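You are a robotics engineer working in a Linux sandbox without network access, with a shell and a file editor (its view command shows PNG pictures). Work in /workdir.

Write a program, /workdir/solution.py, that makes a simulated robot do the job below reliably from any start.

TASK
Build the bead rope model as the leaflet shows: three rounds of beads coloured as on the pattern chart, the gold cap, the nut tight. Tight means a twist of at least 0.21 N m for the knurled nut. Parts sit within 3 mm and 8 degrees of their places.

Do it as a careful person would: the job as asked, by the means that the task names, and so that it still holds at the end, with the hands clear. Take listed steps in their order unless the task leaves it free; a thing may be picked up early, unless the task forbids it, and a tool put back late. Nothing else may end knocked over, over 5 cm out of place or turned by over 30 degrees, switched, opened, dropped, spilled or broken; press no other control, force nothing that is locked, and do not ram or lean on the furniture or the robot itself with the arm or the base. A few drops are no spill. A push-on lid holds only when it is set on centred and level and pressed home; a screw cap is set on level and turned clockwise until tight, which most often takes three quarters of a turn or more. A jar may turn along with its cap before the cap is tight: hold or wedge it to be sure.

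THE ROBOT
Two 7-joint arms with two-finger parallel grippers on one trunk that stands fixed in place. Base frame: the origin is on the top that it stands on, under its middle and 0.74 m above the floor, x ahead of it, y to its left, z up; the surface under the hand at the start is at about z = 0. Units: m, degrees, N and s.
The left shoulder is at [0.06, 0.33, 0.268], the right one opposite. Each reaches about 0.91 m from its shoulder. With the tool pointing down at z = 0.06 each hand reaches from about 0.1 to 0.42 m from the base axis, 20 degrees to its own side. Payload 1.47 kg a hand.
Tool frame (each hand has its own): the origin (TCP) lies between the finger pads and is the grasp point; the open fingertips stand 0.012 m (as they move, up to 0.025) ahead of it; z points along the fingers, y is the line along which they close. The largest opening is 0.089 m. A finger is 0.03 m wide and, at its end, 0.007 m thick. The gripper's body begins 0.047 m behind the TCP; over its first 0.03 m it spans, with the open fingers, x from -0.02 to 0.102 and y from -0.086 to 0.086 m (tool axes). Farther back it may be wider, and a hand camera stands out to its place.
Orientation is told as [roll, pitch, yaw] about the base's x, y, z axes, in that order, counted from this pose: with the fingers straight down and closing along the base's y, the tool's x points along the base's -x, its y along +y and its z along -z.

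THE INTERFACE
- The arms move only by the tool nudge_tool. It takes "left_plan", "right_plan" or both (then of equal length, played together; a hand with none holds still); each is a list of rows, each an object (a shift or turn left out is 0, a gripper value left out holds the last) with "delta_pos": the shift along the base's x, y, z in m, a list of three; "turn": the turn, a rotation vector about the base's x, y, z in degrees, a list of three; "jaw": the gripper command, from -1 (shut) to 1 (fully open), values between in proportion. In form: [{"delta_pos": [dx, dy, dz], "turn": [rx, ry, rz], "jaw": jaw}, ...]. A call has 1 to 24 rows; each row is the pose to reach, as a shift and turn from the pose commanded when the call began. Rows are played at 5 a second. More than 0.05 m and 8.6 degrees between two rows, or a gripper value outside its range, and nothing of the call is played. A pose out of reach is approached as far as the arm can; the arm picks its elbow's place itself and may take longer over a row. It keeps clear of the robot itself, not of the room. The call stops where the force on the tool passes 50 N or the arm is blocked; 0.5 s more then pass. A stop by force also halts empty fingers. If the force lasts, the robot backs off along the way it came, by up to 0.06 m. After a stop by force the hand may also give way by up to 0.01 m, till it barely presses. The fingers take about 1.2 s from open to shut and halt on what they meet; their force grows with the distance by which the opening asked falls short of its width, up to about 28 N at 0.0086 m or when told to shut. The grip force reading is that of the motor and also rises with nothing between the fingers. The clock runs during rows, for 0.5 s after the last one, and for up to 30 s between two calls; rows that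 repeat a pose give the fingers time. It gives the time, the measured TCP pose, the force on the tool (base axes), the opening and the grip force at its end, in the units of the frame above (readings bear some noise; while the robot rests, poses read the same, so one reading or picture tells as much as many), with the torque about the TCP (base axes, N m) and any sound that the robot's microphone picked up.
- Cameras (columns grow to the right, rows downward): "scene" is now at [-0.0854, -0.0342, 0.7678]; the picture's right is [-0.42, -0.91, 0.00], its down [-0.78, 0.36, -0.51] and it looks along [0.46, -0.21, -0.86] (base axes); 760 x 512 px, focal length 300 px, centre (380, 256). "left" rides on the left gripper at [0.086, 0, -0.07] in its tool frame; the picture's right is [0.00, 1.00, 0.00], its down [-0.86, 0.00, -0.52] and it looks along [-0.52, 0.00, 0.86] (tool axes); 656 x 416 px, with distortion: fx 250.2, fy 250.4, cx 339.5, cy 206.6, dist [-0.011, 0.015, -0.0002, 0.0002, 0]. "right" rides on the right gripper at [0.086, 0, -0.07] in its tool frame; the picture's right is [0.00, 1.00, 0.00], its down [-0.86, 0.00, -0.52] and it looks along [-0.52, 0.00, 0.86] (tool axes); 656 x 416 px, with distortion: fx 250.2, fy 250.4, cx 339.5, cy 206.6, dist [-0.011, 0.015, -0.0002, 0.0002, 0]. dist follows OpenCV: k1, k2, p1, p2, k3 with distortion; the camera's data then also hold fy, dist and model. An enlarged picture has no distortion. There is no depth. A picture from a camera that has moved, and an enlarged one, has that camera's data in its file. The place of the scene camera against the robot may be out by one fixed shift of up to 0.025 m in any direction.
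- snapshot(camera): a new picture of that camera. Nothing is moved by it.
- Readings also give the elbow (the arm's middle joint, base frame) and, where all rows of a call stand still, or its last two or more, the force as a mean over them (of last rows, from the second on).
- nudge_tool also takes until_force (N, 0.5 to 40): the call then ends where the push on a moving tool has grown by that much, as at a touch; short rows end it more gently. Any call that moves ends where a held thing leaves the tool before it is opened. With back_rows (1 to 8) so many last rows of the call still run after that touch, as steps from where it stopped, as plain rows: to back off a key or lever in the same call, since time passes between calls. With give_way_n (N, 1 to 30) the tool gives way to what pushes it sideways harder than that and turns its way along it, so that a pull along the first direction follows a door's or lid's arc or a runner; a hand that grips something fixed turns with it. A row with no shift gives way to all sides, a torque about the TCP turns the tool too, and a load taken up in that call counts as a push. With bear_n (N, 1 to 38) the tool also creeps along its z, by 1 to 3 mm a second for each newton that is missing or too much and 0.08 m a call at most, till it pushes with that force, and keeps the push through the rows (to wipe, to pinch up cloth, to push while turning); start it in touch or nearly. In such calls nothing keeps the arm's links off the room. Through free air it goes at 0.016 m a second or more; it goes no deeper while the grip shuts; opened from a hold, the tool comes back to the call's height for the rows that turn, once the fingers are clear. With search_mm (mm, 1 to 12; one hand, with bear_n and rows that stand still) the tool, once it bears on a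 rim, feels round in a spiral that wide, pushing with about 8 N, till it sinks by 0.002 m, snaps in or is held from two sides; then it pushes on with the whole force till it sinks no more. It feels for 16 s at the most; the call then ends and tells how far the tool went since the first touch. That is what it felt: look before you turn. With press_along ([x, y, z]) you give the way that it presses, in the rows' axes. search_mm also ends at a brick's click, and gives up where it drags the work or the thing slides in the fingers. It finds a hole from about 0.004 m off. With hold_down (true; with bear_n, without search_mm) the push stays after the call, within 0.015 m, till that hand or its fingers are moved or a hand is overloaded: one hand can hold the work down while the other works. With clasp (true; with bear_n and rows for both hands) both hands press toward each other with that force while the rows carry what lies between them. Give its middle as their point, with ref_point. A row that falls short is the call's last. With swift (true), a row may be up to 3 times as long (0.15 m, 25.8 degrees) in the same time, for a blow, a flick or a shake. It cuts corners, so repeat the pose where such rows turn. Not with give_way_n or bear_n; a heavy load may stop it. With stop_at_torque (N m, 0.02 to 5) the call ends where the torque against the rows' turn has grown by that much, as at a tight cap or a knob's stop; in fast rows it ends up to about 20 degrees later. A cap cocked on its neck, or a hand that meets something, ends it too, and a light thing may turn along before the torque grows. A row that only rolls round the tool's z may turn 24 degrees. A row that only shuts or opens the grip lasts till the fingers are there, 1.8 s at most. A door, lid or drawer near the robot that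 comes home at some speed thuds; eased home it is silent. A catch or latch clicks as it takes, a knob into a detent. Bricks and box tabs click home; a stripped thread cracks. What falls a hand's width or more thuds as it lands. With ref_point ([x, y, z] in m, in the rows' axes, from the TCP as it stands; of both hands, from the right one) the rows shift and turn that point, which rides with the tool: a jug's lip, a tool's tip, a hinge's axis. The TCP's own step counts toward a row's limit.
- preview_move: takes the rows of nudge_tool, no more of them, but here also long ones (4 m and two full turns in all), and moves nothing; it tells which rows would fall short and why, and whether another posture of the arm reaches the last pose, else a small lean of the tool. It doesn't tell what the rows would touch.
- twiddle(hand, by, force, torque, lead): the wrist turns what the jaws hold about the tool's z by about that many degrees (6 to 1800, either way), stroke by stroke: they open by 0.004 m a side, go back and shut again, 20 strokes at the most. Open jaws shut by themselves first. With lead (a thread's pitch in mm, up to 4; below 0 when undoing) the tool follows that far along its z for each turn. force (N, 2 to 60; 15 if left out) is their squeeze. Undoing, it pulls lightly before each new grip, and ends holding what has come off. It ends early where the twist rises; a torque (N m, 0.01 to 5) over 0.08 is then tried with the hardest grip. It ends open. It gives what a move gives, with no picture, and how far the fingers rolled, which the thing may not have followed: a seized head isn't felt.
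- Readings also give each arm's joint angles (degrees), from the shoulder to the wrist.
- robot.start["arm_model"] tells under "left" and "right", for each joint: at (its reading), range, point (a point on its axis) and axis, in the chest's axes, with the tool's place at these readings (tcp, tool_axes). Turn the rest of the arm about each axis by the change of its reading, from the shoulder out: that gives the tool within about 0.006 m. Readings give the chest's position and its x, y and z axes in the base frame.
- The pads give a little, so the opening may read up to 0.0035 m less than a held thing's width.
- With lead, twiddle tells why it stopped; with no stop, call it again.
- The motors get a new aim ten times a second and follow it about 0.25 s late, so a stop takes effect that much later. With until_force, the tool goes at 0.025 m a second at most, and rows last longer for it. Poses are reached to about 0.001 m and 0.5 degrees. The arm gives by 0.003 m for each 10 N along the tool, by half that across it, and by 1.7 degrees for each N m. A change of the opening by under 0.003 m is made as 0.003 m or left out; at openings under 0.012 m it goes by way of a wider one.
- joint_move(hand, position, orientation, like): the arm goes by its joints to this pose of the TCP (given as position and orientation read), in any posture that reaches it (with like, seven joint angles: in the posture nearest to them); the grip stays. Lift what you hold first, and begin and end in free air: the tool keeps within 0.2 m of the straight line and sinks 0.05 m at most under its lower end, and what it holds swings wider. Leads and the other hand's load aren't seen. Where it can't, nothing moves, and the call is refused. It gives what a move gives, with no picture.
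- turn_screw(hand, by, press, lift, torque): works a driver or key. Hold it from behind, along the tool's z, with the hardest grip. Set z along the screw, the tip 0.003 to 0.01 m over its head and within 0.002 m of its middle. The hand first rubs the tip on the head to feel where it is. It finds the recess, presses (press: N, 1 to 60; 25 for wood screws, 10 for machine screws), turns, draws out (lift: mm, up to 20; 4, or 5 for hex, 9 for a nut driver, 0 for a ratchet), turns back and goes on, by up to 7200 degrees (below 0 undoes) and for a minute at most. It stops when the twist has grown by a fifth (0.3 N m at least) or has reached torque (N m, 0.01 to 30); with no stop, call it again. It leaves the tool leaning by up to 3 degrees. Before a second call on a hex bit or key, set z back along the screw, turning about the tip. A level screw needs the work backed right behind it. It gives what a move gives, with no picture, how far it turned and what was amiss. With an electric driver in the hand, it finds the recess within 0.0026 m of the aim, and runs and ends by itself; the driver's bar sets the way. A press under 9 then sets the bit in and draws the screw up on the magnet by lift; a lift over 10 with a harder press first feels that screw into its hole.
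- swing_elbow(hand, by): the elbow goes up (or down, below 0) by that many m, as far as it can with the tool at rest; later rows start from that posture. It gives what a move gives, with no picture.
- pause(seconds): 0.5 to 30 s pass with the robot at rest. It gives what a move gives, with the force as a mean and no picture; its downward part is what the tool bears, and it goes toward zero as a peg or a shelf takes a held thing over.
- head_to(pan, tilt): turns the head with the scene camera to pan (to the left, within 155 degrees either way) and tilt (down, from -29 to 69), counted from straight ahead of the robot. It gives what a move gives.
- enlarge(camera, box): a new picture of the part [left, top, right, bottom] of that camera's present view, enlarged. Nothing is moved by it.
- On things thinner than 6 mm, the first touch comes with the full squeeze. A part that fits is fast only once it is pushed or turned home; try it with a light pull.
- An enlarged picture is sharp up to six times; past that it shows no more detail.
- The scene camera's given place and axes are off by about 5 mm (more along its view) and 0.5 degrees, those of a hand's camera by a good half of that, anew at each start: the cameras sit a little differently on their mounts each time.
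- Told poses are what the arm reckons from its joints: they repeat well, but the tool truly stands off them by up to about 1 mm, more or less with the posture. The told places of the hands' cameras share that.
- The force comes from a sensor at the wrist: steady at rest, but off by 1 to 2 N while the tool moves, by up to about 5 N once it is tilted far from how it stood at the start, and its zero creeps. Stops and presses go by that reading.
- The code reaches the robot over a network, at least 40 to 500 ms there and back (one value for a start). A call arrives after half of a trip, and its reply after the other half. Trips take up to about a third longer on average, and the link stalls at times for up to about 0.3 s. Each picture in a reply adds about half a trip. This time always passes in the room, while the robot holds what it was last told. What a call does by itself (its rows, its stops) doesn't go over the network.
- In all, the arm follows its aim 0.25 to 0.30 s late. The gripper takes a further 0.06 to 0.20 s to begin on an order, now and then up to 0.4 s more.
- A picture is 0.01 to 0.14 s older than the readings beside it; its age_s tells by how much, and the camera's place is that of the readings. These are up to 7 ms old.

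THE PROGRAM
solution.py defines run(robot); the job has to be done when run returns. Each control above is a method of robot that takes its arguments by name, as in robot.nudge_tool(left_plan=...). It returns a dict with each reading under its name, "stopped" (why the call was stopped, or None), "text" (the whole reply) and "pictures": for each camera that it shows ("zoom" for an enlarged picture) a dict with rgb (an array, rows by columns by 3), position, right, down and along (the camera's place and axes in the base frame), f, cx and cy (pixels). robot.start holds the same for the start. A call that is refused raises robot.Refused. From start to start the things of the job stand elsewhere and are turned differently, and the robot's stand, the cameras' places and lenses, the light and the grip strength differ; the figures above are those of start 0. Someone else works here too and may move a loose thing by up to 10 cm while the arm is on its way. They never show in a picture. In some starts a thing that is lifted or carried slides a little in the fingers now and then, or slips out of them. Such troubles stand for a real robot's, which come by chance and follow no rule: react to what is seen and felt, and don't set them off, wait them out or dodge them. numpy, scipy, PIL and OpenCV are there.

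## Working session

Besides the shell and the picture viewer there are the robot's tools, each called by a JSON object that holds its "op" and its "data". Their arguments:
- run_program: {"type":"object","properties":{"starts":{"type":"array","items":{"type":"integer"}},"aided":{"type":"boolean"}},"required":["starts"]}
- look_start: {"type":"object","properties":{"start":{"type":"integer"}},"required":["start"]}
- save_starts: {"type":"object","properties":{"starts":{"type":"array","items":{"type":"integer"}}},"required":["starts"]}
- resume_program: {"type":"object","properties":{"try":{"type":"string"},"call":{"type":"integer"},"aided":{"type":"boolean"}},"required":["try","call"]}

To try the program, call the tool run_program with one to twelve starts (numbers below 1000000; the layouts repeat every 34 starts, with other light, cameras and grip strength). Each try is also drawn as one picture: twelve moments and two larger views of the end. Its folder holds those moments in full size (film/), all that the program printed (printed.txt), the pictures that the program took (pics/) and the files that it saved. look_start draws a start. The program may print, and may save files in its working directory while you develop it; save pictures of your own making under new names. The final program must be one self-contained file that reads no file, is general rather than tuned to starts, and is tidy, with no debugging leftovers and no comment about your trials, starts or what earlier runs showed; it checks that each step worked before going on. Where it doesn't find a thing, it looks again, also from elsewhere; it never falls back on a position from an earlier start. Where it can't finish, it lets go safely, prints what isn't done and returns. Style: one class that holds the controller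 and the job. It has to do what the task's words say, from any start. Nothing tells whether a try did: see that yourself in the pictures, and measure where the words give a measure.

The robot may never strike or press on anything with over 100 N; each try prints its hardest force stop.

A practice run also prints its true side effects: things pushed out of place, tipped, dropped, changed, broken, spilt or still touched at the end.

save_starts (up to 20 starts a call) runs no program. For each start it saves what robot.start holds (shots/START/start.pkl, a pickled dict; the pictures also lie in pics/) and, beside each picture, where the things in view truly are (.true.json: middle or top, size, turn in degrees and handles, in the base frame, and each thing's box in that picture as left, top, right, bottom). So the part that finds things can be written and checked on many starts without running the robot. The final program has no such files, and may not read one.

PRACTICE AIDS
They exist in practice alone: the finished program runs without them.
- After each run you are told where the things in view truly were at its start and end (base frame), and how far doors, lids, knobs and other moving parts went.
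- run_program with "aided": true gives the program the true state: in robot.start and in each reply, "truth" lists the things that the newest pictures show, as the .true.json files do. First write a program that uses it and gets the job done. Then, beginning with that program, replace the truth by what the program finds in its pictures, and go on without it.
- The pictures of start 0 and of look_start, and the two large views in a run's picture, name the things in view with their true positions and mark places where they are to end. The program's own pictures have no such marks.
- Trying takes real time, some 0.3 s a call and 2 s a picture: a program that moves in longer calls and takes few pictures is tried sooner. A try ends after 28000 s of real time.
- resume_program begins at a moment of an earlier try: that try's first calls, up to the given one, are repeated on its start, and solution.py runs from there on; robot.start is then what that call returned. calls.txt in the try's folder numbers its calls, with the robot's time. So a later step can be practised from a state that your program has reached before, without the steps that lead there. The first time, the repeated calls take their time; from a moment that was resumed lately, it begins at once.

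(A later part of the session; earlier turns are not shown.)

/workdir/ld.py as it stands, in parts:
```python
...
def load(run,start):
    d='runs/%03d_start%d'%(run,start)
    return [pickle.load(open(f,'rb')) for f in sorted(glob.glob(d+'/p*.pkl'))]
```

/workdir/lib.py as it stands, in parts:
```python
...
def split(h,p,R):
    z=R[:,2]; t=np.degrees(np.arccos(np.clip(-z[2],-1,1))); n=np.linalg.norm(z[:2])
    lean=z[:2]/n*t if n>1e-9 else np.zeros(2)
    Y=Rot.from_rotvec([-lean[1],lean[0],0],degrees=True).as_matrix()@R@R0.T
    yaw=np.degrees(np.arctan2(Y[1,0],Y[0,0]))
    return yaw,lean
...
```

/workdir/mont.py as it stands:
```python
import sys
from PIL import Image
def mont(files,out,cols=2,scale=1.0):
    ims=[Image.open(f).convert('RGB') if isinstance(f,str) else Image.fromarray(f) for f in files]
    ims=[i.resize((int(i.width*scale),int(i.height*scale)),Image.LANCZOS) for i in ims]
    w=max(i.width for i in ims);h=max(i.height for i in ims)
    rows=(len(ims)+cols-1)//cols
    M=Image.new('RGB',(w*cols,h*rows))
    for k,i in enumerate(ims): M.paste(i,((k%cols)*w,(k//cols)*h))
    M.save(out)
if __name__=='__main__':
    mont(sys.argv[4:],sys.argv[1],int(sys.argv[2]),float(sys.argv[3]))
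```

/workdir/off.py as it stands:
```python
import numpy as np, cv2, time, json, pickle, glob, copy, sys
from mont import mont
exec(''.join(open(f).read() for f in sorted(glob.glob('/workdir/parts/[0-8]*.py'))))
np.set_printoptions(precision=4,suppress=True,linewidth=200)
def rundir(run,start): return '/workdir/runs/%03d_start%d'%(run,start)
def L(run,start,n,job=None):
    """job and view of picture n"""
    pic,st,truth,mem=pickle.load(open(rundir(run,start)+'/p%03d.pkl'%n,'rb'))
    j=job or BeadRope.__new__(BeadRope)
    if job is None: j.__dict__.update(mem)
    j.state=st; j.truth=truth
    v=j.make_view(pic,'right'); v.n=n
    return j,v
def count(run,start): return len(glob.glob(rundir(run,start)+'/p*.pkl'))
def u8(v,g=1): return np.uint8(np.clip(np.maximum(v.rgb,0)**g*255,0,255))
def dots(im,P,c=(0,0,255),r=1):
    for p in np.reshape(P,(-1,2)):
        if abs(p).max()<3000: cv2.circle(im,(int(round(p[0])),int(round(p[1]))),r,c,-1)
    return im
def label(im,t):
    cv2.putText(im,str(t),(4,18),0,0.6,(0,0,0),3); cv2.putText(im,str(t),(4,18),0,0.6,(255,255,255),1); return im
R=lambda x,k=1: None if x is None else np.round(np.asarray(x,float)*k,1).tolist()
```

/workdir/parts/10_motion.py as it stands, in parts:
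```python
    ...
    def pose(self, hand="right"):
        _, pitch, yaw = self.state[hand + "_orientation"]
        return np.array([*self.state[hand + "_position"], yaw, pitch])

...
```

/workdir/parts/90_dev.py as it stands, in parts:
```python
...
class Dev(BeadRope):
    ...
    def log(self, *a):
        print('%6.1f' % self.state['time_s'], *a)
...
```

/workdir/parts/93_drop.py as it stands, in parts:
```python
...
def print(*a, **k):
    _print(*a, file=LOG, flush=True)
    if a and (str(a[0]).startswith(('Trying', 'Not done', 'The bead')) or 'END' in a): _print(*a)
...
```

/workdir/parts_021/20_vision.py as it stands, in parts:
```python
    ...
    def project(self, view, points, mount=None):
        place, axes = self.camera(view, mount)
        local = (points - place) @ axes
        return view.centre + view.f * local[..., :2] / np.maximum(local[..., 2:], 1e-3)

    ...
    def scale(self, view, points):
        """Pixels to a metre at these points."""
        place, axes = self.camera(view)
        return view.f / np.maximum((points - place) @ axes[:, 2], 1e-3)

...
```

{"op": "run_program", "data": {"starts": [7,11,17,3,19,13], "aided": true}}

```text
start 7: the program ran to its end; ended at 903 s after 792 calls; force stops 0; side effects: rm bead14 is still touched; picture: runs/022_start7/film.png
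truly, at the start (base frame, m): pin stand middle [0.459, -0.252, 0.068], turned -46.0 degrees; pink model bead middle [0.442, -0.48, 0.011], turned -101.0 degrees; yellow model bead middle [0.69, -0.467, 0.011], turned -159.0 degrees; teal model bead middle [0.557, -0.414, 0.011], turned 154.0 degrees; pink model bead middle [0.53, -0.174, 0.011], turned -41.0 degrees; yellow model bead middle [0.244, 0.093, 0.011], turned 116.0 degrees; teal model bead middle [0.651, -0.396, 0.011], turned -69.0 degrees; teal model bead middle [0.491, -0.403, 0.011], turned 73.0 degrees; pink model bead middle [0.592, -0.202, 0.011], turned 81.0 degrees; yellow model bead middle [0.273, 0.031, 0.011], turned 110.0 degrees; teal model bead middle [0.374, -0.189, 0.011], turned -60.0 degrees; pink model bead middle [0.222, -0.295, 0.011], turned 112.0 degrees; yellow model bead middle [0.287, -0.225, 0.011], turned 108.0 degrees; yellow model bead middle [0.53, -0.346, 0.011], turned -51.0 degrees; teal model bead middle [0.356, -0.354, 0.011], turned -127.0 degrees; pink model bead middle [0.579, -0.299, 0.011], turned 108.0 degrees
truly, at the end (base frame, m): pin stand middle [0.459, -0.252, 0.068], turned -46.0 degrees; pink model bead middle [0.491, -0.244, 0.059], turned -58.0 degrees; yellow model bead middle [0.468, -0.22, 0.059], turned -120.0 degrees; teal model bead middle [0.449, -0.284, 0.037], turned -176.0 degrees; pink model bead middle [0.468, -0.22, 0.081], turned 46.0 degrees; yellow model bead middle [0.481, -0.276, 0.081], turned 71.0 degrees; teal model bead middle [0.37, -0.412, 0.014], turned 57.0 degrees; teal model bead middle [0.468, -0.22, 0.037], turned 61.0 degrees; pink model bead middle [0.436, -0.229, 0.037], turned 92.0 degrees; yellow model bead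 middle [0.45, -0.283, 0.059], turned 75.0 degrees; teal model bead middle [0.436, -0.227, 0.059], turned -72.0 degrees; pink model bead middle [0.222, -0.295, 0.011], turned 112.0 degrees; yellow model bead middle [0.426, -0.259, 0.037], turned 95.0 degrees; yellow model bead middle [0.34, -0.382, 0.013], turned -164.0 degrees; teal model bead middle [0.412, -0.32, 0.212], turned 102.0 degrees; pink model bead middle [0.482, -0.276, 0.037], turned 124.0 degrees
Trying again: a part slipped out of the fingers
Trying again: TEST DROP yellow 3
Trying again: TEST DROP teal 6
Trying again: TEST DROP pink 9
Trying again: TEST DROP pink 13
Trying again: the arm fell short
Trying again: the arm fell short
Trying again: the arm fell short
Trying again: the arm fell short
Trying again: the arm fell short
Trying again: the arm fell short
Trying again: the arm fell short
Trying again: the arm fell short
Trying again: the arm fell short
Trying again: the arm fell short
Trying again: the arm fell short
Trying again: the arm fell short
Trying again: the arm fell short
Trying again: the arm fell short
Trying again: the arm fell short
Trying again: the arm fell short
Trying again: the arm fell short
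Trying again: the arm fell short
Trying again: the arm fell short
Not done: round 3 of the beads, the gold cap, the nut on the rod, the nut tight
 903.4 END 453 s real, calls 792 [3, 2, 3, 2, 2, 2] False False False []

start 11: the program ran to its end; ended at 2573 s after 2201 calls; force stops 0; side effects: none; picture: runs/022_start11/film.png
truly, at the start (base frame, m): pin stand middle [0.481, -0.252, 0.068], turned -135.0 degrees; pink model bead middle [0.263, -0.23, 0.011], turned 96.0 degrees; yellow model bead middle [0.414, -0.398, 0.011], turned -11.0 degrees; teal model bead middle [0.653, -0.498, 0.011], turned -52.0 degrees; pink model bead middle [0.321, -0.201, 0.011], turned -26.0 degrees; yellow model bead middle [0.216, -0.077, 0.011], turned 55.0 degrees; teal model bead middle [0.276, -0.444, 0.011], turned 23.0 degrees; teal model bead middle [0.227, -0.164, 0.011], turned -18.0 degrees; pink model bead middle [0.336, -0.416, 0.011], turned 81.0 degrees; yellow model bead middle [0.153, -0.046, 0.011], turned 173.0 degrees; teal model bead middle [0.155, -0.127, 0.011], turned -81.0 degrees; pink model bead middle [0.202, -0.356, 0.011], turned -140.0 degrees; yellow model bead middle [0.614, -0.194, 0.011], turned -114.0 degrees; yellow model bead middle [0.361, -0.3, 0.011], turned -8.0 degrees; teal model bead middle [0.219, 0.019, 0.011], turned -81.0 degrees; pink model bead middle [0.492, -0.511, 0.011], turned 119.0 degrees
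truly, at the end (base frame, m): pin stand middle [0.481, -0.252, 0.068], turned -135.0 degrees; pink model bead middle [0.449, -0.244, 0.037], turned 98.0 degrees; yellow model bead middle [0.874, -0.191, 0.013], turned 97.0 degrees; teal model bead middle [0.449, -0.244, 0.059], turned -6.0 degrees; pink model bead middle [0.512, -0.261, 0.037], turned -37.0 degrees; yellow model bead middle [0.504, -0.228, 0.037], turned 23.0 degrees; teal model bead middle [0.512, -0.26, 0.059], turned 56.0 degrees; teal model bead middle [0.471, -0.22, 0.037], turned -51.0 degrees; pink model bead middle [0.457, -0.275, 0.059], turned 116.0 degrees; yellow model bead middle [0.472, -0.221, 0.059], turned 165.0 degrees; teal model bead middle [0.489, -0.284, 0.037], turned -146.0 degrees; pink model bead middle [0.202, -0.356, 0.011], turned -140.0 degrees; yellow model bead middle [0.489, -0.284, 0.059], turned -107.0 degrees; yellow model bead middle [0.457, -0.275, 0.037], turned 13.0 degrees; teal model bead middle [0.219, 0.019, 0.011], turned -81.0 degrees; pink model bead middle [0.504, -0.229, 0.059], turned 16.0 degrees
Trying again: TEST DROP teal 1
Trying again: TEST DROP yellow 3
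Trying again: TEST DROP pink 9
Trying again: TEST DROP pink 13
Trying CRASH Traceback (most recent call last):
  File "solution.py", line 882, in sweep
    views.append(self.look())
                 ~~~~~~~~~^^
  File "solution.py", line 386, in look
    return self.make_view(self.robot.snapshot(camera=hand)["pictures"][hand], hand)
                          ~~~~~~~~~~~~~~~~~~~^^^^^^^^^^^^^
  File "solution.py", line 1544, in g
    if self.count > 2200 or time.time() - T0 > 2400: raise Cut('dev limit')
                                                     ^^^^^^^^^^^^^^^^^^^^^^
<run_path>.Cut: dev limit

2572.7 END 1109 s real, calls 2201 [3, 2, 2, 2, 2, 2] False False False []

start 17: the program ran to its end; ended at 2240 s after 1512 calls; force stops 0; side effects: none; picture: runs/022_start17/film.png
truly, at the start (base frame, m): pin stand middle [0.517, -0.187, 0.068], turned 55.0 degrees; pink model bead middle [0.39, -0.258, 0.011], turned 65.0 degrees; yellow model bead middle [0.593, -0.437, 0.011], turned -55.0 degrees; teal model bead middle [0.735, -0.539, 0.011], turned -36.0 degrees; pink model bead middle [0.235, -0.292, 0.011], turned -5.0 degrees; yellow model bead middle [0.434, -0.091, 0.011], turned 164.0 degrees; teal model bead middle [0.638, -0.358, 0.011], turned 81.0 degrees; teal model bead middle [0.517, -0.581, 0.011], turned -133.0 degrees; pink model bead middle [0.402, -0.374, 0.011], turned 91.0 degrees; yellow model bead middle [0.139, -0.004, 0.011], turned 104.0 degrees; teal model bead middle [0.158, -0.33, 0.011], turned 30.0 degrees; pink model bead middle [0.168, -0.184, 0.011], turned 142.0 degrees; yellow model bead middle [0.462, -0.404, 0.011], turned -79.0 degrees; yellow model bead middle [0.629, -0.495, 0.011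], turned 121.0 degrees; teal model bead middle [0.205, -0.141, 0.011], turned -69.0 degrees; pink model bead middle [0.311, -0.156, 0.011], turned 2.0 degrees
truly, at the end (base frame, m): pin stand middle [0.517, -0.187, 0.068], turned 55.0 degrees; pink model bead middle [0.532, -0.217, 0.037], turned 102.0 degrees; yellow model bead middle [0.593, -0.437, 0.011], turned -55.0 degrees; teal model bead middle [0.735, -0.539, 0.011], turned -36.0 degrees; pink model bead middle [0.235, -0.292, 0.011], turned -5.0 degrees; yellow model bead middle [0.485, -0.184, 0.037], turned 156.0 degrees; teal model bead middle [0.359, -0.283, 0.014], turned 116.0 degrees; teal model bead middle [0.517, -0.581, 0.011], turned -133.0 degrees; pink model bead middle [0.402, -0.374, 0.011], turned 91.0 degrees; yellow model bead middle [0.139, -0.004, 0.011], turned 104.0 degrees; teal model bead middle [0.158, -0.33, 0.011], turned 30.0 degrees; pink model bead middle [0.168, -0.184, 0.011], turned 142.0 degrees; yellow model bead middle [0.554, -0.116, 0.013], turned 166.0 degrees; yellow model bead middle [0.629, -0.495, 0.011], turned 121.0 degrees; teal model bead middle [0.205, -0.141, 0.011], turned -69.0 degrees; pink model bead middle [0.311, -0.156, 0.011], turned 2.0 degrees
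Trying again: TEST DROP teal 1
Trying again: TEST DROP yellow 3
Not done: round 1 of the beads, round 2 of the beads, round 3 of the beads, the gold cap, the nut on the rod, the nut tight
2240.1 END 847 s real, calls 1512 [1, 0, 1, 0, 1, 0] False False False []

start 3: the program ran to its end; ended at 1121 s after 710 calls; force stops 0; side effects: none; picture: runs/022_start3/film.png
truly, at the start (base frame, m): pin stand middle [0.391, -0.193, 0.068], turned -130.0 degrees; pink model bead middle [0.536, -0.608, 0.011], turned 179.0 degrees; yellow model bead middle [0.344, -0.311, 0.011], turned -127.0 degrees; teal model bead middle [0.467, -0.464, 0.011], turned -17.0 degrees; pink model bead middle [0.214, -0.154, 0.011], turned 135.0 degrees; yellow model bead middle [0.168, -0.223, 0.011], turned 157.0 degrees; teal model bead middle [0.497, -0.293, 0.011], turned -131.0 degrees; teal model bead middle [0.384, -0.572, 0.011], turned 64.0 degrees; pink model bead middle [0.647, -0.491, 0.011], turned -167.0 degrees; yellow model bead middle [0.435, -0.321, 0.011], turned -172.0 degrees; teal model bead middle [0.193, -0.339, 0.011], turned 119.0 degrees; pink model bead middle [0.271, -0.098, 0.011], turned 20.0 degrees; yellow model bead middle [0.477, -0.382, 0.011], turned -143.0 degrees; yellow model bead middle [0.396, -0.432, 0.011], turned 160.0 degrees; teal model bead middle [0.206, 0.024, 0.011], turned -131.0 degrees; pink model bead middle [0.555, -0.453, 0.011], turned 66.0 degrees
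truly, at the end (base frame, m): pin stand middle [0.391, -0.193, 0.068], turned -130.0 degrees; pink model bead middle [0.536, -0.608, 0.011], turned 179.0 degrees; yellow model bead middle [0.358, -0.187, 0.037], turned -96.0 degrees; teal model bead middle [0.403, -0.224, 0.059], turned 51.0 degrees; pink model bead middle [0.359, -0.187, 0.059], turned 128.0 degrees; yellow model bead middle [0.168, -0.223, 0.011], turned 157.0 degrees; teal model bead middle [0.412, -0.167, 0.037], turned -42.0 degrees; teal model bead middle [0.381, -0.162, 0.059], turned 132.0 degrees; pink model bead middle [0.423, -0.199, 0.059], turned -82.0 degrees; yellow model bead middle [0.402, -0.224, 0.081], turned 14.0 degrees; pink model bead middle [0.38, -0.163, 0.037], turned 5.0 degrees; yellow model bead middle [0.424, -0.2, 0.037], turned -92.0 degrees; yellow model bead middle [0.412, -0.169, 0.059], turned -155.0 degrees; teal model bead middle [0.33, -0.305, 0.014], turned 61.0 degrees; pink model bead middle [0.362, -0.08, 0.013], turned 136.0 degrees; yellow model bead middle [0.37, -0.218, 0.059], turned 30.0 degrees
Trying again: TEST DROP teal 1
Trying again: TEST DROP yellow 3
Trying again: TEST DROP teal 6
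Trying again: TEST DROP pink 9
Trying again: the arm fell short
Trying again: the arm fell short
Trying again: the arm fell short
Trying again: the arm fell short
Trying again: the arm fell short
Trying again: the arm fell short
Trying again: the arm fell short
Trying again: the arm fell short
Trying again: the arm fell short
Trying again: the arm fell short
Trying again: the arm fell short
Trying again: the arm fell short
Trying again: the arm fell short
Trying again: the arm fell short
Trying again: the arm fell short
Trying again: the arm fell short
Not done: round 3 of the beads, the gold cap, the nut on the rod, the nut tight
1120.8 END 463 s real, calls 710 [3, 2, 2, 2, 2, 2] False False False []

start 19: the program ran to its end; ended at 3097 s after 2201 calls; force stops 0; side effects: none; picture: runs/022_start19/film.png
truly, at the start (base frame, m): pin stand middle [0.404, -0.062, 0.068], turned -50.0 degrees; pink model bead middle [0.455, -0.17, 0.011], turned -97.0 degrees; yellow model bead middle [0.396, -0.546, 0.011], turned -66.0 degrees; teal model bead middle [0.535, -0.554, 0.011], turned 60.0 degrees; pink model bead middle [0.06, -0.23, 0.011], turned -49.0 degrees; yellow model bead middle [0.245, 0.0, 0.011], turned -128.0 degrees; teal model bead middle [0.304, -0.227, 0.011], turned -93.0 degrees; teal model bead middle [0.561, -0.303, 0.011], turned 114.0 degrees; pink model bead middle [0.478, -0.401, 0.011], turned -47.0 degrees; yellow model bead middle [0.255, -0.079, 0.011], turned 94.0 degrees; teal model bead middle [0.427, -0.319, 0.011], turned 163.0 degrees; pink model bead middle [0.138, -0.165, 0.011], turned -123.0 degrees; yellow model bead middle [0.482, -0.237, 0.011], turned -41.0 degrees; yellow model bead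 middle [0.27, -0.282, 0.011], turned 113.0 degrees; teal model bead middle [0.33, -0.161, 0.011], turned -146.0 degrees; pink model bead middle [0.575, -0.418, 0.011], turned 138.0 degrees
truly, at the end (base frame, m): pin stand middle [0.404, -0.062, 0.068], turned -50.0 degrees; pink model bead middle [0.425, -0.087, 0.037], turned -69.0 degrees; teal model bead middle [0.382, -0.036, 0.059], turned 140.0 degrees; pink model bead middle [0.06, -0.23, 0.011], turned -49.0 degrees; yellow model bead middle [0.439, 0.044, 0.014], turned 69.0 degrees; teal model bead middle [0.381, 0.091, 0.011], turned -113.0 degrees; teal model bead middle [0.425, -0.087, 0.059], turned 160.0 degrees; pink model bead middle [0.383, -0.036, 0.037], turned 26.0 degrees; yellow model bead middle [0.372, -0.068, 0.037], turned 84.0 degrees; teal model bead middle [0.497, -0.274, 0.013], turned 117.0 degrees; pink model bead middle [0.138, -0.165, 0.011], turned -123.0 degrees; yellow model bead middle [0.436, -0.055, 0.037], turned -20.0 degrees; yellow model bead middle [0.27, -0.282, 0.011], turned 113.0 degrees; teal model bead middle [0.414, -0.03, 0.037], turned -77.0 degrees; pink model bead middle [0.372, -0.067, 0.059], turned -155.0 degrees; yellow model bead middle [0.415, -0.031, 0.059], turned -134.0 degrees
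Trying again: TEST DROP teal 1
Trying again: TEST DROP yellow 3
Trying again: TEST DROP teal 6
Trying again: TEST DROP pink 9
Trying CRASH Traceback (most recent call last):
  File "solution.py", line 947, in above_stand
    place = self.spot_stand([self.look()])
                             ~~~~~~~~~^^
  File "solution.py", line 386, in look
    return self.make_view(self.robot.snapshot(camera=hand)["pictures"][hand], hand)
                          ~~~~~~~~~~~~~~~~~~~^^^^^^^^^^^^^
  File "solution.py", line 1544, in g
    if self.count > 2200 or time.time() - T0 > 2400: raise Cut('dev limit')
                                                     ^^^^^^^^^^^^^^^^^^^^^^
<run_path>.Cut: dev limit

3097.3 END 1189 s real, calls 2201 [2, 2, 2, 2, 2, 1] False False False []

start 13: the program ran to its end; ended at 697 s after 604 calls; force stops 0; side effects: none; picture: runs/022_start13/film.png
truly, at the start (base frame, m): pin stand middle [0.358, -0.162, 0.068], turned 35.0 degrees; pink model bead middle [0.406, -0.327, 0.011], turned 111.0 degrees; yellow model bead middle [0.208, -0.268, 0.011], turned 36.0 degrees; teal model bead middle [0.508, -0.334, 0.011], turned 19.0 degrees; pink model bead middle [0.152, 0.009, 0.011], turned -56.0 degrees; yellow model bead middle [0.099, -0.156, 0.011], turned -45.0 degrees; teal model bead middle [0.618, -0.408, 0.011], turned -112.0 degrees; teal model bead middle [0.5, -0.405, 0.011], turned -53.0 degrees; pink model bead middle [0.561, -0.179, 0.011], turned -26.0 degrees; yellow model bead middle [0.384, -0.012, 0.011], turned 7.0 degrees; teal model bead middle [0.179, -0.166, 0.011], turned 124.0 degrees; pink model bead middle [0.422, -0.446, 0.011], turned -3.0 degrees; yellow model bead middle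 [0.487, -0.206, 0.011], turned 37.0 degrees; yellow model bead middle [0.561, -0.5, 0.011], turned -154.0 degrees; teal model bead middle [0.252, 0.132, 0.011], turned -126.0 degrees; pink model bead middle [0.123, -0.099, 0.011], turned -102.0 degrees
truly, at the end (base frame, m): pin stand middle [0.358, -0.162, 0.068], turned 35.0 degrees; pink model bead middle [0.387, -0.175, 0.037], turned 169.0 degrees; yellow model bead middle [0.208, -0.268, 0.011], turned 36.0 degrees; teal model bead middle [0.355, -0.128, 0.037], turned -154.0 degrees; pink model bead middle [0.385, -0.143, 0.059], turned -72.0 degrees; yellow model bead middle [0.099, -0.156, 0.011], turned -45.0 degrees; teal model bead middle [0.618, -0.408, 0.011], turned -112.0 degrees; teal model bead middle [0.36, -0.194, 0.037], turned 0.0 degrees; pink model bead middle [0.328, -0.147, 0.037], turned -7.0 degrees; yellow model bead middle [0.384, -0.143, 0.037], turned -25.0 degrees; teal model bead middle [0.179, -0.166, 0.011], turned 124.0 degrees; pink model bead middle [0.422, -0.446, 0.011], turned -3.0 degrees; yellow model bead middle [0.33, -0.181, 0.037], turned 55.0 degrees; yellow model bead middle [0.561, -0.5, 0.011], turned -154.0 degrees; teal model bead middle [0.388, -0.175, 0.059], turned -110.0 degrees; pink model bead middle [0.47, -0.066, 0.014], turned -93.0 degrees
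Trying again: TEST DROP teal 1
Trying again: TEST DROP yellow 3
Trying again: TEST DROP teal 6
Trying again: TEST DROP pink 9
Trying again: the arm fell short
Trying again: the arm fell short
Trying again: the arm fell short
Trying again: the arm fell short
Trying again: the arm fell short
Trying again: the arm fell short
Trying again: the arm fell short
Trying again: the arm fell short
Trying again: the arm fell short
Trying again: the arm fell short
Trying again: the arm fell short
Trying again: the arm fell short
Trying again: the arm fell short
Trying again: the arm fell short
Trying again: the arm fell short
Trying again: the arm fell short
Trying again: the arm fell short
Not done: round 2 of the beads, round 3 of the beads, the gold cap, the nut on the rod, the nut tight
 697.0 END 320 s real, calls 603 [2, 2, 2, 1, 2, 1] False False False []
```

```bash
cd /workdir; for s in 13 7; do echo == $s; n=$(grep -n "fell short" runs/022_start$s/log.txt | head -1 | cut -d: -f1); sed -n "$((n-14)),$((n+6))p" runs/022_start$s/log.txt | cut -c1-420; done
```

```text
== 13
 539.6 c448 p87 fit_stand [357.6, -161.1, -24.5]
 539.6 c448 p87 seen_at (True, 'pink', 0.7, [0.2, 0.7, 1.9], [-0.4, -0.1])
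 539.6 c448 p87 confirm (True, [2, 1, 2, 1, 1, 1])
 539.6 c448 p87 plan_grip ('pink', [122.1, -101.4], [170.2, 0.0], [0.19, 0.19], np.float64(-0.005))
 541.4 c449 p87 right_posture ('LEFT', [-58.5, 19.3, 100.4, 125.7, 157.7, -58.5, 3.8])
 547.7 c451 p87 right_posture ('LEFT', [-3.7, 54.5, 114.2, 137.2, 130.5, -78.5, -107.6])
 550.6 c457 p90 fit_resting (0.71, [-0.1, -0.1], [-0.0, -0.0, 1.0])
 556.7 c461 p90 take (0.0279, [-5.1, -0.0, 17.6])
 557.9 c462 p90 right_posture ('LEFT', [-3.8, 54.3, 113.8, 136.9, 130.9, -78.4, -108.7])
 560.6 c463 p90 right_posture ('LEFT', [-32.6, 42.4, 99.7, 138.8, 85.9, -62.8, -76.6])
 563.1 REPLY nudge_tool None None | right_position: [0.438, -0.0759, 0.1901] / right_wrist_force: [0.7, 0.6, 0.7] / right_mean force: [0.72, 0.44, 0.7] / right_gripper_width: 0.0501 / heard: thud
Trying again: TEST DROP pink 9
 573.6 c474 p91 right_posture ('LEFT', [17.3, 29.8, 25.2, 84.0, 167.0, -69.0, -154.5])
 576.0 REPLY nudge_tool None None | right_position: [0.5171, -0.3133, 0.3506] / right_wrist_force: [0.9, 0.0, 0.3] / right_gripper_width: 0.04 / right hand out of reach, approached as far as the arm can: row 8 (row 8: joint 5, 6 at its end (1 is at the shoulder); short by 0.02 m and 2.0 degrees)
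Trying again: the arm fell short
 576.9 c477 p92 recover (10, [357.6, -161.1, -24.5])
 582.0 c479 p92 right_posture ('LEFT', [-9.7, 9.1, 22.8, 85.0, 176.5, -86.8, -21.4])
 592.6 REPLY nudge_tool None None | right_position: [0.4188, -0.2691, 0.3584] / right_wrist_force: [0.9, 0.1, 0.4] / right_gripper_width: 0.0884 / right hand out of reach, approached as far as the arm can: row 2 (row 2: joint 6, 7 at its end (1 is at the shoulder); short by 0.002 m and 9.0 degrees)
 593.7 REPLY nudge_tool None None | right_position: [0.4188, -0.2689, 0.3572] / right_wrist_force: [0.9, 0.0, 0.4] / right_gripper_width: 0.0884 / right hand out of reach, approached as far as the arm can: row 1 (row 1: joint 6, 7 at its end (1 is at the shoulder); short by 0.001 m and 7.0 degrees)
 593.7 c492 p98 look_round (11, [357.6, -161.1, -24.5])
 593.7 c492 p98 plan_grip ('pink', [469.4, -64.7], [130.4, 0.0], [0.36, 0.19], np.float64(-0.005))
== 7
 818.6 c696 p142 seen_at (True, 'pink', 0.69, [0.5, 0.3, 2.7], [0.3, 1.1])
 818.6 c696 p142 confirm (True, [3, 2, 2, 2, 2, 2])
 818.6 c696 p142 plan_grip ('teal', [365.1, -410.6], [120.8, 0.0], [0.19, 0.19], np.float64(-0.005))
 821.3 c698 p142 right_posture ('LEFT', [33.0, 23.7, -23.6, 94.2, -170.2, -64.4, 113.2])
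 825.7 c699 p142 right_posture ('LEFT', [52.0, 61.8, -108.1, 128.0, -122.9, -85.5, 175.6])
 828.5 c705 p145 fit_resting (0.62, [-0.7, -1.2], [0.1, 1.0, -0.0])
 828.5 c705 p145 take (0.0439, None)
 828.5 c705 p145 plan_grip ('teal', [352.5, -350.2], [259.0, 0.0], [0.19, 0.19], np.float64(-0.005))
 831.9 c706 p145 right_posture ('LEFT', [52.2, 60.9, -108.0, 128.3, -123.2, -85.1, 175.5])
 836.3 c707 p145 right_posture ('LEFT', [85.4, 23.4, -104.5, 127.7, -154.0, -60.6, 70.0])
 839.0 c713 p148 fit_resting (0.57, [0.2, 0.3], [0.0, 0.0, 1.0])
 846.2 c717 p148 take (0.0268, [-5.7, 0.0, 18.3])
 847.5 c718 p148 right_posture ('LEFT', [84.4, 22.0, -103.5, 127.4, -155.1, -60.5, 70.7])
 852.3 REPLY nudge_tool None None | right_position: [0.3956, -0.3028, 0.1889] / right_wrist_force: [-0.9, -1.5, -0.3] / right_gripper_width: 0.0268 / right hand out of reach, approached as far as the arm can: row 3 (row 3: joint 6, 7 at its end (1 is at the shoulder); short by 0.004 m and 7.0 degrees)
Trying again: the arm fell short
 853.1 REPLY nudge_tool None None | right_position: [0.3951, -0.3037, 0.1944] / right_wrist_force: [-0.8, -1.5, -0.3] / right_gripper_width: 0.0268 / right hand out of reach, approached as far as the arm can: row 1 (row 1: joint 6, 7 at its end (1 is at the shoulder); short by 0.006 m and 0.0 degrees)
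 854.1 c723 p149 right_posture ('LEFT', [66.4, 71.8, -110.2, 125.0, -116.6, -94.8, 175.1])
 854.9 REPLY nudge_tool None None | right_position: [0.396, -0.3043, 0.1964] / right_wrist_force: [-1.1, -1.8, -0.1] / right_gripper_width: 0.0268 / right hand out of reach, approached as far as the arm can: row 1 (row 1: joint 6, 7 at its end (1 is at the shoulder); short by 0.033 m and 1.0 degrees)
Trying again: the arm fell short
 857.4 c727 p150 right_posture ('LEFT', [66.0, 71.5, -110.6, 124.4, -117.0, -95.1, 175.1])
 859.0 REPLY nudge_tool None None | right_position: [0.3953, -0.3061, 0.1989] / right_wrist_force: [-0.7, -1.6, -0.1] / right_gripper_width: 0.0268 / right hand out of reach, approached as far as the arm can: row 1 (row 1: joint 6, 7 at its end (1 is at the shoulder); short by 0.035 m and 1.0 degrees)
```

```bash
cd /workdir; n=$(grep -n "TEST DROP" runs/022_start17/log.txt | head -1 | cut -d: -f1); sed -n "$n,$((n+75))p" runs/022_start17/log.txt | cut -c1-220
```

```text
Trying again: TEST DROP teal 1
 153.8 c98 p25 recover (18, [517.3, -186.4, -65.6])
 179.9 c115 p31 look_round (19, [517.3, -186.4, -65.6])
 179.9 c115 p31 plan_grip ('teal', [358.1, -282.2], [199.7, 0.0], [0.36, 0.19], np.float64(-0.005))
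 198.4 c127 p34 fit_resting (0.52, [0.5, 0.3], [-1.0, -0.2, -0.0])
 198.4 c127 p34 take (0.0433, None)
 198.4 c127 p34 plan_grip ('teal', [358.1, -282.9], [184.9, -15.0], [0.19, 0.19], np.float64(-0.005))
 208.6 c135 p37 fit_resting NONE
 208.6 c135 p37 take (0.0433, None)
 235.4 c150 p43 look_round (19, [517.3, -186.4, -65.6])
 235.4 c150 p43 plan_grip ('teal', [358.3, -282.2], [229.3, 0.0], [0.36, 0.19], np.float64(-0.005))
 256.3 c163 p46 fit_resting NONE
 256.3 c163 p46 take (0.044, None)
 282.1 c178 p52 look_round (19, [517.3, -186.4, -65.6])
 282.1 c178 p52 plan_grip ('teal', [358.2, -282.1], [170.2, 0.0], [0.36, 0.19], np.float64(-0.005))
 300.2 c190 p55 fit_resting (0.58, [0.8, -0.3], [-1.0, -0.0, 0.0])
 300.2 c190 p55 take (0.044, None)
 300.2 c190 p55 plan_grip ('teal', [293.8, -47.7], [209.6, 0.0], [0.19, 0.19], np.float64(-0.005))
 312.2 c198 p58 fit_resting (0.78, [0.2, 0.2], [0.0, -0.0, 1.0])
 319.9 c202 p58 take (0.0267, [-4.5, -0.0, 18.1])
 326.6 c207 p59 fit_held [0.91, [-3.7, 0.1, 17.9], [-0.5, 0.3]]
 326.6 c207 p59 fit_stand [517.0, -186.5, -65.6]
 334.3 c212 p60 fit_held [0.92, [-3.8, 0.0, 18.0], [-0.4, 0.4]]
 334.3 c212 p60 fit_stand [517.1, -186.7, -65.6]
 339.1 c214 p60 lower (2, [82.0, 81.2], [0.1, -0.5, 0.6])
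 343.8 c218 p61 fit_stand [517.0, -186.5, -65.7]
 343.8 c218 p61 seen_at (True, 'teal', 0.8, [0.2, 0.2, 0.4], [-0.6, -0.7])
 343.8 c218 p61 confirm (True, [1, 0, 0, 0, 0, 0])
 343.8 c218 p61 plan_grip ('yellow', [434.6, -92.2], [319.6, 0.0], [0.19, 0.19], np.float64(-0.005))
 355.0 c226 p64 fit_resting (0.78, [-0.0, 0.4], [-0.0, 0.0, 1.0])
 362.5 c230 p64 take (0.0288, [-5.5, 0.0, 18.0])
 368.6 c235 p65 fit_held [0.93, [-5.2, 0.1, 17.6], [-0.2, -0.1], 'true', [-4.6, 0.1, 17.9], 0]
 368.6 c235 p65 fit_stand [517.1, -186.7, -65.6]
 380.2 c243 p66 fit_held [0.88, [-4.9, 0.0, 17.3], [-0.4, -0.1], 'true', [-5.2, 0.2, 18.4], 0]
 380.2 c243 p66 fit_stand [517.3, -186.8, -65.7]
 389.2 c248 p66 lower (4, [82.0, 80.8], [0.2, -0.4, 0.8])
 393.9 c252 p67 fit_stand [517.0, -186.5, -65.6]
 393.9 c252 p67 seen_at (True, 'yellow', 0.83, [-0.0, -0.1, 1.0], [0.5, 0.1])
 393.9 c252 p67 confirm (True, [1, 0, 1, 0, 0, 0])
 393.9 c252 p67 plan_grip ('yellow', [462.6, -404.3], [140.4, 0.0], [0.19, 0.19], np.float64(-0.005))
 408.9 c261 p70 fit_resting (0.77, [-0.2, 0.0], [-0.0, 0.0, 1.0])
 416.8 c265 p70 take (0.0267, [-5.7, 0.0, 17.6])
 422.8 c268 p70 right_posture ('LEFT', [14.1, 0.3, 20.1, 129.5, -30.3, 35.6, 66.0])
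 425.7 REPLY nudge_tool None None | right_position: [0.505, -0.0764, 0.19] / right_wrist_force: [0.3, -0.2, 1.0] / right_mean force: [0.44, -0.2, 0.87] / right_gripper_width: 0.05 / heard: thud
Trying again: TEST DROP yellow 3
 432.8 c275 p71 recover (16, [517.0, -186.5, -65.6])
 488.3 c310 p83 right_posture ('LEFT', [-49.0, -69.0, 41.3, 120.1, 43.1, 115.6, 101.2])
 515.1 c327 p89 look_round (16, [517.0, -186.5, -65.6])
 526.3 c335 p91 fit_stand [517.1, -186.7, -65.6]
 534.0 c341 p93 fit_stand [517.1, -186.8, -65.6]
 541.6 c347 p95 fit_stand [517.0, -186.6, -65.6]
 541.6 c347 p95 confirm (False, [1, 0, 1, 0, 1, 0])
 547.9 c353 p97 fit_stand [517.2, -186.8, -65.6]
 555.3 c359 p99 fit_stand [517.3, -186.8, -65.6]
 555.3 c359 p99 measure_stand (16, [517.2, -186.8, -65.6])
 608.5 c393 p111 right_posture ('LEFT', [-49.3, -69.3, 41.3, 120.1, 43.2, 115.8, 101.1])
 635.6 c410 p117 look_round (16, [517.2, -186.8, -65.6])
 646.7 c418 p119 fit_stand [517.3, -186.7, -65.6]
 654.3 c424 p121 fit_stand [517.1, -186.8, -65.6]
 661.9 c430 p123 fit_stand [517.0, -186.8, -65.6]
 661.9 c430 p123 confirm (False, [1, 0, 1, 0, 1, 0])
 668.1 c436 p125 fit_stand [517.3, -186.4, -65.5]
 675.8 c442 p127 fit_stand [517.1, -186.5, -65.6]
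 675.8 c442 p127 measure_stand (16, [517.2, -186.4, -65.6])
 730.5 c476 p139 right_posture ('LEFT', [-49.4, -69.3, 41.4, 120.1, 43.2, 115.8, 101.2])
 757.8 c493 p145 look_round (16, [517.2, -186.4, -65.6])
 768.9 c501 p147 fit_stand [516.9, -186.7, -65.6]
 776.6 c507 p149 fit_stand [517.3, -186.4, -65.6]
 776.6 c507 p149 seen_at (False, 'yellow', 0.31, [0.5, -0.1, 0.2], [0.3, 2.6])
 784.3 c513 p151 fit_stand [517.2, -186.6, -65.6]
 784.3 c513 p151 confirm (False, [1, 0, 1, 0, 1, 0])
 790.3 c519 p153 fit_stand [517.3, -186.6, -65.6]
 798.0 c525 p155 fit_stand [516.9, -186.6, -65.6]
 798.0 c525 p155 measure_stand (16, [517.1, -186.6, -65.6])
 851.4 c559 p167 right_posture ('LEFT', [-48.6, -68.9, 41.3, 120.2, 43.0, 115.2, 101.6])
 878.3 c576 p173 look_round (16, [517.1, -186.6, -65.6])
```

```bash
cd /workdir; cat > t24.py <<'E'
from off import *
import re
# all fit_resting pictures with a lying bead by truth
out=[]
for d in sorted(glob.glob('runs/02[12]_start*')):
    run,start=int(d[5:8]),int(d.split('start')[1])
    for l in open(d+'/log.txt'):
        m=re.search(r'p(\d+) fit_resting (.*)',l)
        if not m: continue
        n=int(m.group(1)); pic,st,truth,mem=pickle.load(open(d+'/p%03d.pkl'%n,'rb'))
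        p=np.array(st['right_position'])
        th=min(mem['things'],key=lambda t:np.linalg.norm(t.place[:2]-p[:2]))
        c=[t for t in truth or [] if np.linalg.norm(np.array(t['centre'][:2])-th.place[:2])<0.012]
        out.append((run,start,n,th.kind,c[0] if c else None,m.group(2)))
pickle.dump(out,open('t24.pkl','wb'))
print(len(out))
for o in out:
    if o[4] is None and ('NONE' in o[5] or not o[5].endswith('1.0])')) or o[4] and (o[4]['tilt']>10 or not o[5].endswith('1.0])')): print(o[:4],o[4] and (R(o[4]['centre'],1e3),o[4]['tilt'],o[4]['yaw']),o[5])
print([o[4] for o in out if o[4] and o[4]['tilt']>10][0])
import pickle; print(pickle.load(open('shots/0/start.pkl','rb'))['arm_model']['right'])
E
python3 t24.py
```

```text
304
(21, 12, 92, 'yellow') ([619.0, -189.0, 11.0], 180, -90.0) (0.75, [-0.4, 0.3], [-0.0, 0.0, 1.0])
(21, 18, 30, 'yellow') ([529.0, -181.0, 11.0], 0, -15.0) (0.8, [-1.6, -1.2], [0.4, 0.9, -0.0])
(21, 7, 18, 'pink') ([579.0, -299.0, 11.0], 0, 108.0) (0.7, [0.2, -1.3], [-0.5, 0.9, -0.0])
(21, 7, 24, 'pink') ([592.0, -202.0, 11.0], 0, 81.0) (0.7, [1.2, -1.3], [-0.6, 0.8, -0.0])
(21, 7, 30, 'pink') ([579.0, -299.0, 11.0], 0, 108.0) (0.72, [-0.9, -1.8], [0.3, 1.0, -0.0])
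(21, 7, 136, 'teal') ([608.0, -353.0, 13.0], 90, -64.0) (0.76, [1.1, 0.1], [-0.9, -0.4, 0.0])
(21, 7, 139, 'teal') ([608.0, -353.0, 13.0], 90, -64.0) (0.84, [0.7, 0.8], [0.9, 0.4, 0.0])
(21, 7, 143, 'teal') ([556.0, -274.0, 14.0], 56, -151.0) (0.62, [1.4, 0.0], [-0.5, 0.9, 0.0])
(22, 11, 445, 'pink') None (0.84, [0.9, 0.5], [-0.7, -0.7, 0.0])
(22, 11, 466, 'pink') None (0.94, [0.9, 0.2], [-0.7, -0.7, -0.0])
(22, 11, 487, 'pink') None (0.94, [1.4, -0.2], [-0.7, -0.7, -0.0])
(22, 11, 508, 'pink') None (0.96, [-1.4, 0.9], [0.7, 0.7, 0.0])
(22, 11, 529, 'pink') None (0.92, [0.0, -1.2], [0.7, 0.7, 0.0])
(22, 11, 550, 'pink') None (0.93, [-1.4, -0.0], [-0.7, -0.7, 0.0])
(22, 11, 571, 'pink') None (0.94, [0.0, 1.6], [-0.7, -0.7, 0.0])
(22, 11, 592, 'pink') None (0.9, [-1.0, -1.4], [0.7, 0.7, -0.0])
(22, 11, 613, 'pink') None (0.96, [0.0, 1.9], [-0.7, -0.7, -0.0])
(22, 11, 634, 'pink') None (0.91, [-1.4, -0.7], [-0.7, -0.7, 0.0])
(22, 11, 655, 'pink') None (0.9, [0.8, 0.3], [-0.7, -0.7, -0.0])
(22, 13, 66, 'teal') ([216.0, -46.0, 13.0], 90, -34.0) (0.96, [1.7, 0.1], [-0.6, -0.8, 0.0])
(22, 13, 69, 'teal') ([216.0, -46.0, 13.0], 90, -34.0) (0.86, [0.8, 1.1], [0.6, 0.8, -0.0])
(22, 13, 72, 'teal') ([503.0, -310.0, 11.0], 180, -154.0) (0.77, [-0.1, -0.1], [-0.0, 0.0, 1.0])
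(22, 13, 101, 'pink') ([470.0, -66.0, 14.0], 56, -93.0) (0.78, [0.6, -0.5], [-1.0, -0.3, -0.0])
(22, 17, 34, 'teal') ([359.0, -283.0, 14.0], 124, 116.0) (0.52, [0.5, 0.3], [-1.0, -0.2, -0.0])
(22, 17, 37, 'teal') ([359.0, -283.0, 14.0], 124, 116.0) NONE
(22, 17, 46, 'teal') ([359.0, -283.0, 14.0], 124, 116.0) NONE
(22, 17, 55, 'teal') ([359.0, -283.0, 14.0], 124, 116.0) (0.58, [0.8, -0.3], [-1.0, -0.0, 0.0])
(22, 19, 268, 'teal') ([497.0, -274.0, 13.0], 90, 117.0) (0.81, [-1.6, -1.6], [-0.9, -0.5, 0.0])
(22, 19, 295, 'teal') ([497.0, -274.0, 13.0], 90, 117.0) (0.89, [-0.8, -0.2], [-0.9, -0.5, 0.0])
(22, 19, 322, 'teal') ([497.0, -274.0, 13.0], 90, 117.0) (0.88, [0.2, -0.8], [0.9, 0.5, -0.0])
(22, 19, 479, 'teal') ([497.0, -274.0, 13.0], 90, 117.0) (0.98, [0.6, 1.4], [-0.9, -0.5, 0.0])
(22, 19, 506, 'teal') ([497.0, -274.0, 13.0], 90, 117.0) (0.92, [0.4, 0.6], [-0.9, -0.5, 0.0])
(22, 19, 533, 'teal') ([497.0, -274.0, 13.0], 90, 117.0) (0.94, [0.2, 0.4], [0.9, 0.5, -0.0])
(22, 19, 560, 'teal') ([497.0, -274.0, 13.0], 90, 117.0) (0.86, [-1.4, 0.4], [0.9, 0.5, -0.0])
(22, 19, 587, 'teal') ([497.0, -274.0, 13.0], 90, 117.0) (0.92, [0.6, -0.2], [-0.9, -0.5, -0.0])
(22, 19, 614, 'teal') ([497.0, -274.0, 13.0], 90, 117.0) (0.83, [0.8, -0.1], [0.9, 0.5, 0.0])
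(22, 3, 28, 'teal') ([325.0, -130.0, 11.0], 180, 17.0) (0.79, [0.0, 0.5], [0.0, -0.0, 1.0])
(22, 3, 74, 'teal') None (0.7, [-0.5, -0.5], [0.6, 0.8, -0.0])
(22, 3, 77, 'teal') None (0.64, [-1.3, -1.2], [1.0, 0.2, -0.0])
(22, 3, 102, 'pink') ([362.0, -80.0, 13.0], 90, 136.0) (0.92, [1.1, -1.5], [0.7, 0.7, -0.0])
(22, 3, 117, 'yellow') ([460.0, -95.0, 13.0], 90, 54.0) (0.9, [-0.2, -0.3], [-0.8, 0.6, -0.0])
(22, 3, 126, 'yellow') ([460.0, -95.0, 13.0], 90, 54.0) (0.9, [0.3, -0.2], [-0.8, 0.6, 0.0])
(22, 3, 129, 'yellow') ([501.0, -416.0, 11.0], 180, -34.0) (0.78, [-0.3, 0.7], [-0.0, 0.0, 1.0])
(22, 7, 66, 'teal') ([370.0, -412.0, 14.0], 124, 57.0) (0.62, [-0.1, -1.0], [-0.1, 1.0, -0.0])
(22, 7, 91, 'pink') ([475.0, -436.0, 13.0], 90, -81.0) (0.76, [1.3, 0.8], [-1.0, -0.2, -0.0])
(22, 7, 94, 'pink') ([475.0, -436.0, 13.0], 90, -81.0) (0.8, [1.3, 0.5], [1.0, 0.1, 0.0])
(22, 7, 121, 'pink') ([531.0, -468.0, 11.0], 180, -129.0) (0.68, [-0.0, -0.3], [0.0, 0.0, 1.0])
(22, 7, 131, 'pink') ([688.0, -211.0, 13.0], 90, -42.0) (0.71, [-1.3, -1.1], [-0.7, -0.7, 0.0])
(22, 7, 134, 'pink') ([688.0, -211.0, 13.0], 90, -42.0) (0.7, [-1.3, -0.6], [-0.7, -0.7, 0.0])
(22, 7, 139, 'pink') ([491.0, -496.0, 11.0], 180, 1.0) (0.64, [-0.1, -0.1], [0.0, 0.0, 1.0])
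(22, 7, 145, 'teal') ([370.0, -412.0, 14.0], 124, 57.0) (0.62, [-0.7, -1.2], [0.1, 1.0, -0.0])
{'name': 'yellow model bead', 'centre': [0.619, -0.189, 0.011], 'size': [0.029, 0.029, 0.022], 'yaw': -90.0, 'tilt': 180, 'foot_top_z': [0.0, 0.022]}
{'at': [-61.22, -23.48, 30.26, 122.52, 11.8, 78.31, 144.52], 'range': [[-175.0, 175.0], [-116.0, 118.0], [-175.0, 175.0], [-3.0, 181.0], [-175.0, 175.0], [-95.0, 178.0], [-175.0, 175.0]], 'point': [[0.06, -0.33, 0.0], [0.06, -0.33, 0.0], [0.0038, -0.2277, 0.2688], [0.047, -0.2514, 0.2868], [0.3418, -0.4421, 0.2917], [0.3418, -0.4421, 0.2917], [0.4036, -0.4863, 0.1946]], 'axis': [[0.0, 0.0, 1.0], [0.8764, 0.4815, 0.0], [-0.1919, 0.3492, 0.9172], [0.5344, 0.821, -0.2008], [0.7972, -0.5686, -0.2028], [0.5805, 0.8142, -0.0005], [-0.0005, -0.0003, -1.0]], 'slides': [False, False, False, False, False, False, False], 'tcp': [0.4036, -0.4863, 0.0448], 'tool_axes': [[-1.0, 0.0001, 0.0005], [0.0001, 1.0, -0.0003], [-0.0005, -0.0003, -1.0]]}
```

```bash
cd /workdir; cat > t25.py <<'E'
from off import *
out=pickle.load(open('t24.pkl','rb'))
K=[(21,18,30),(21,7,18),(21,7,24),(21,7,30),(21,7,136),(21,7,143),(22,11,445),(22,13,66),(22,13,101),(22,17,34),(22,17,37),(22,17,46),(22,17,55),(22,19,268),(22,3,74),(22,3,77),(22,3,102),(22,3,117),(22,7,66),(22,7,91),(22,7,131),(22,7,148),(22,7,139),(22,3,129)]
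ims=[]
for k in K:
    j,v=L(*k); o=[o for o in out if o[:3]==k][0]
    th=min(j.things,key=lambda t:np.linalg.norm(t.place[:2]-j.pose()[:2]))
    c=j.project(v,th.place); r=0.024*j.scale(v,th.place)
    M=np.array([[110/r,0,110-c[0]*110/r],[0,110/r,110-c[1]*110/r]])
    ims.append(label(cv2.warpAffine(u8(v,0.9),M,(220,220),flags=cv2.INTER_CUBIC),'%d.%d.%d t%s'%(*k,o[4] and o[4]['tilt'])))
print(r)
mont(ims,'v/a.png',6,1)
E
rm -f v/a.png; python3 t25.py
```

```text
145.76772337395903
```

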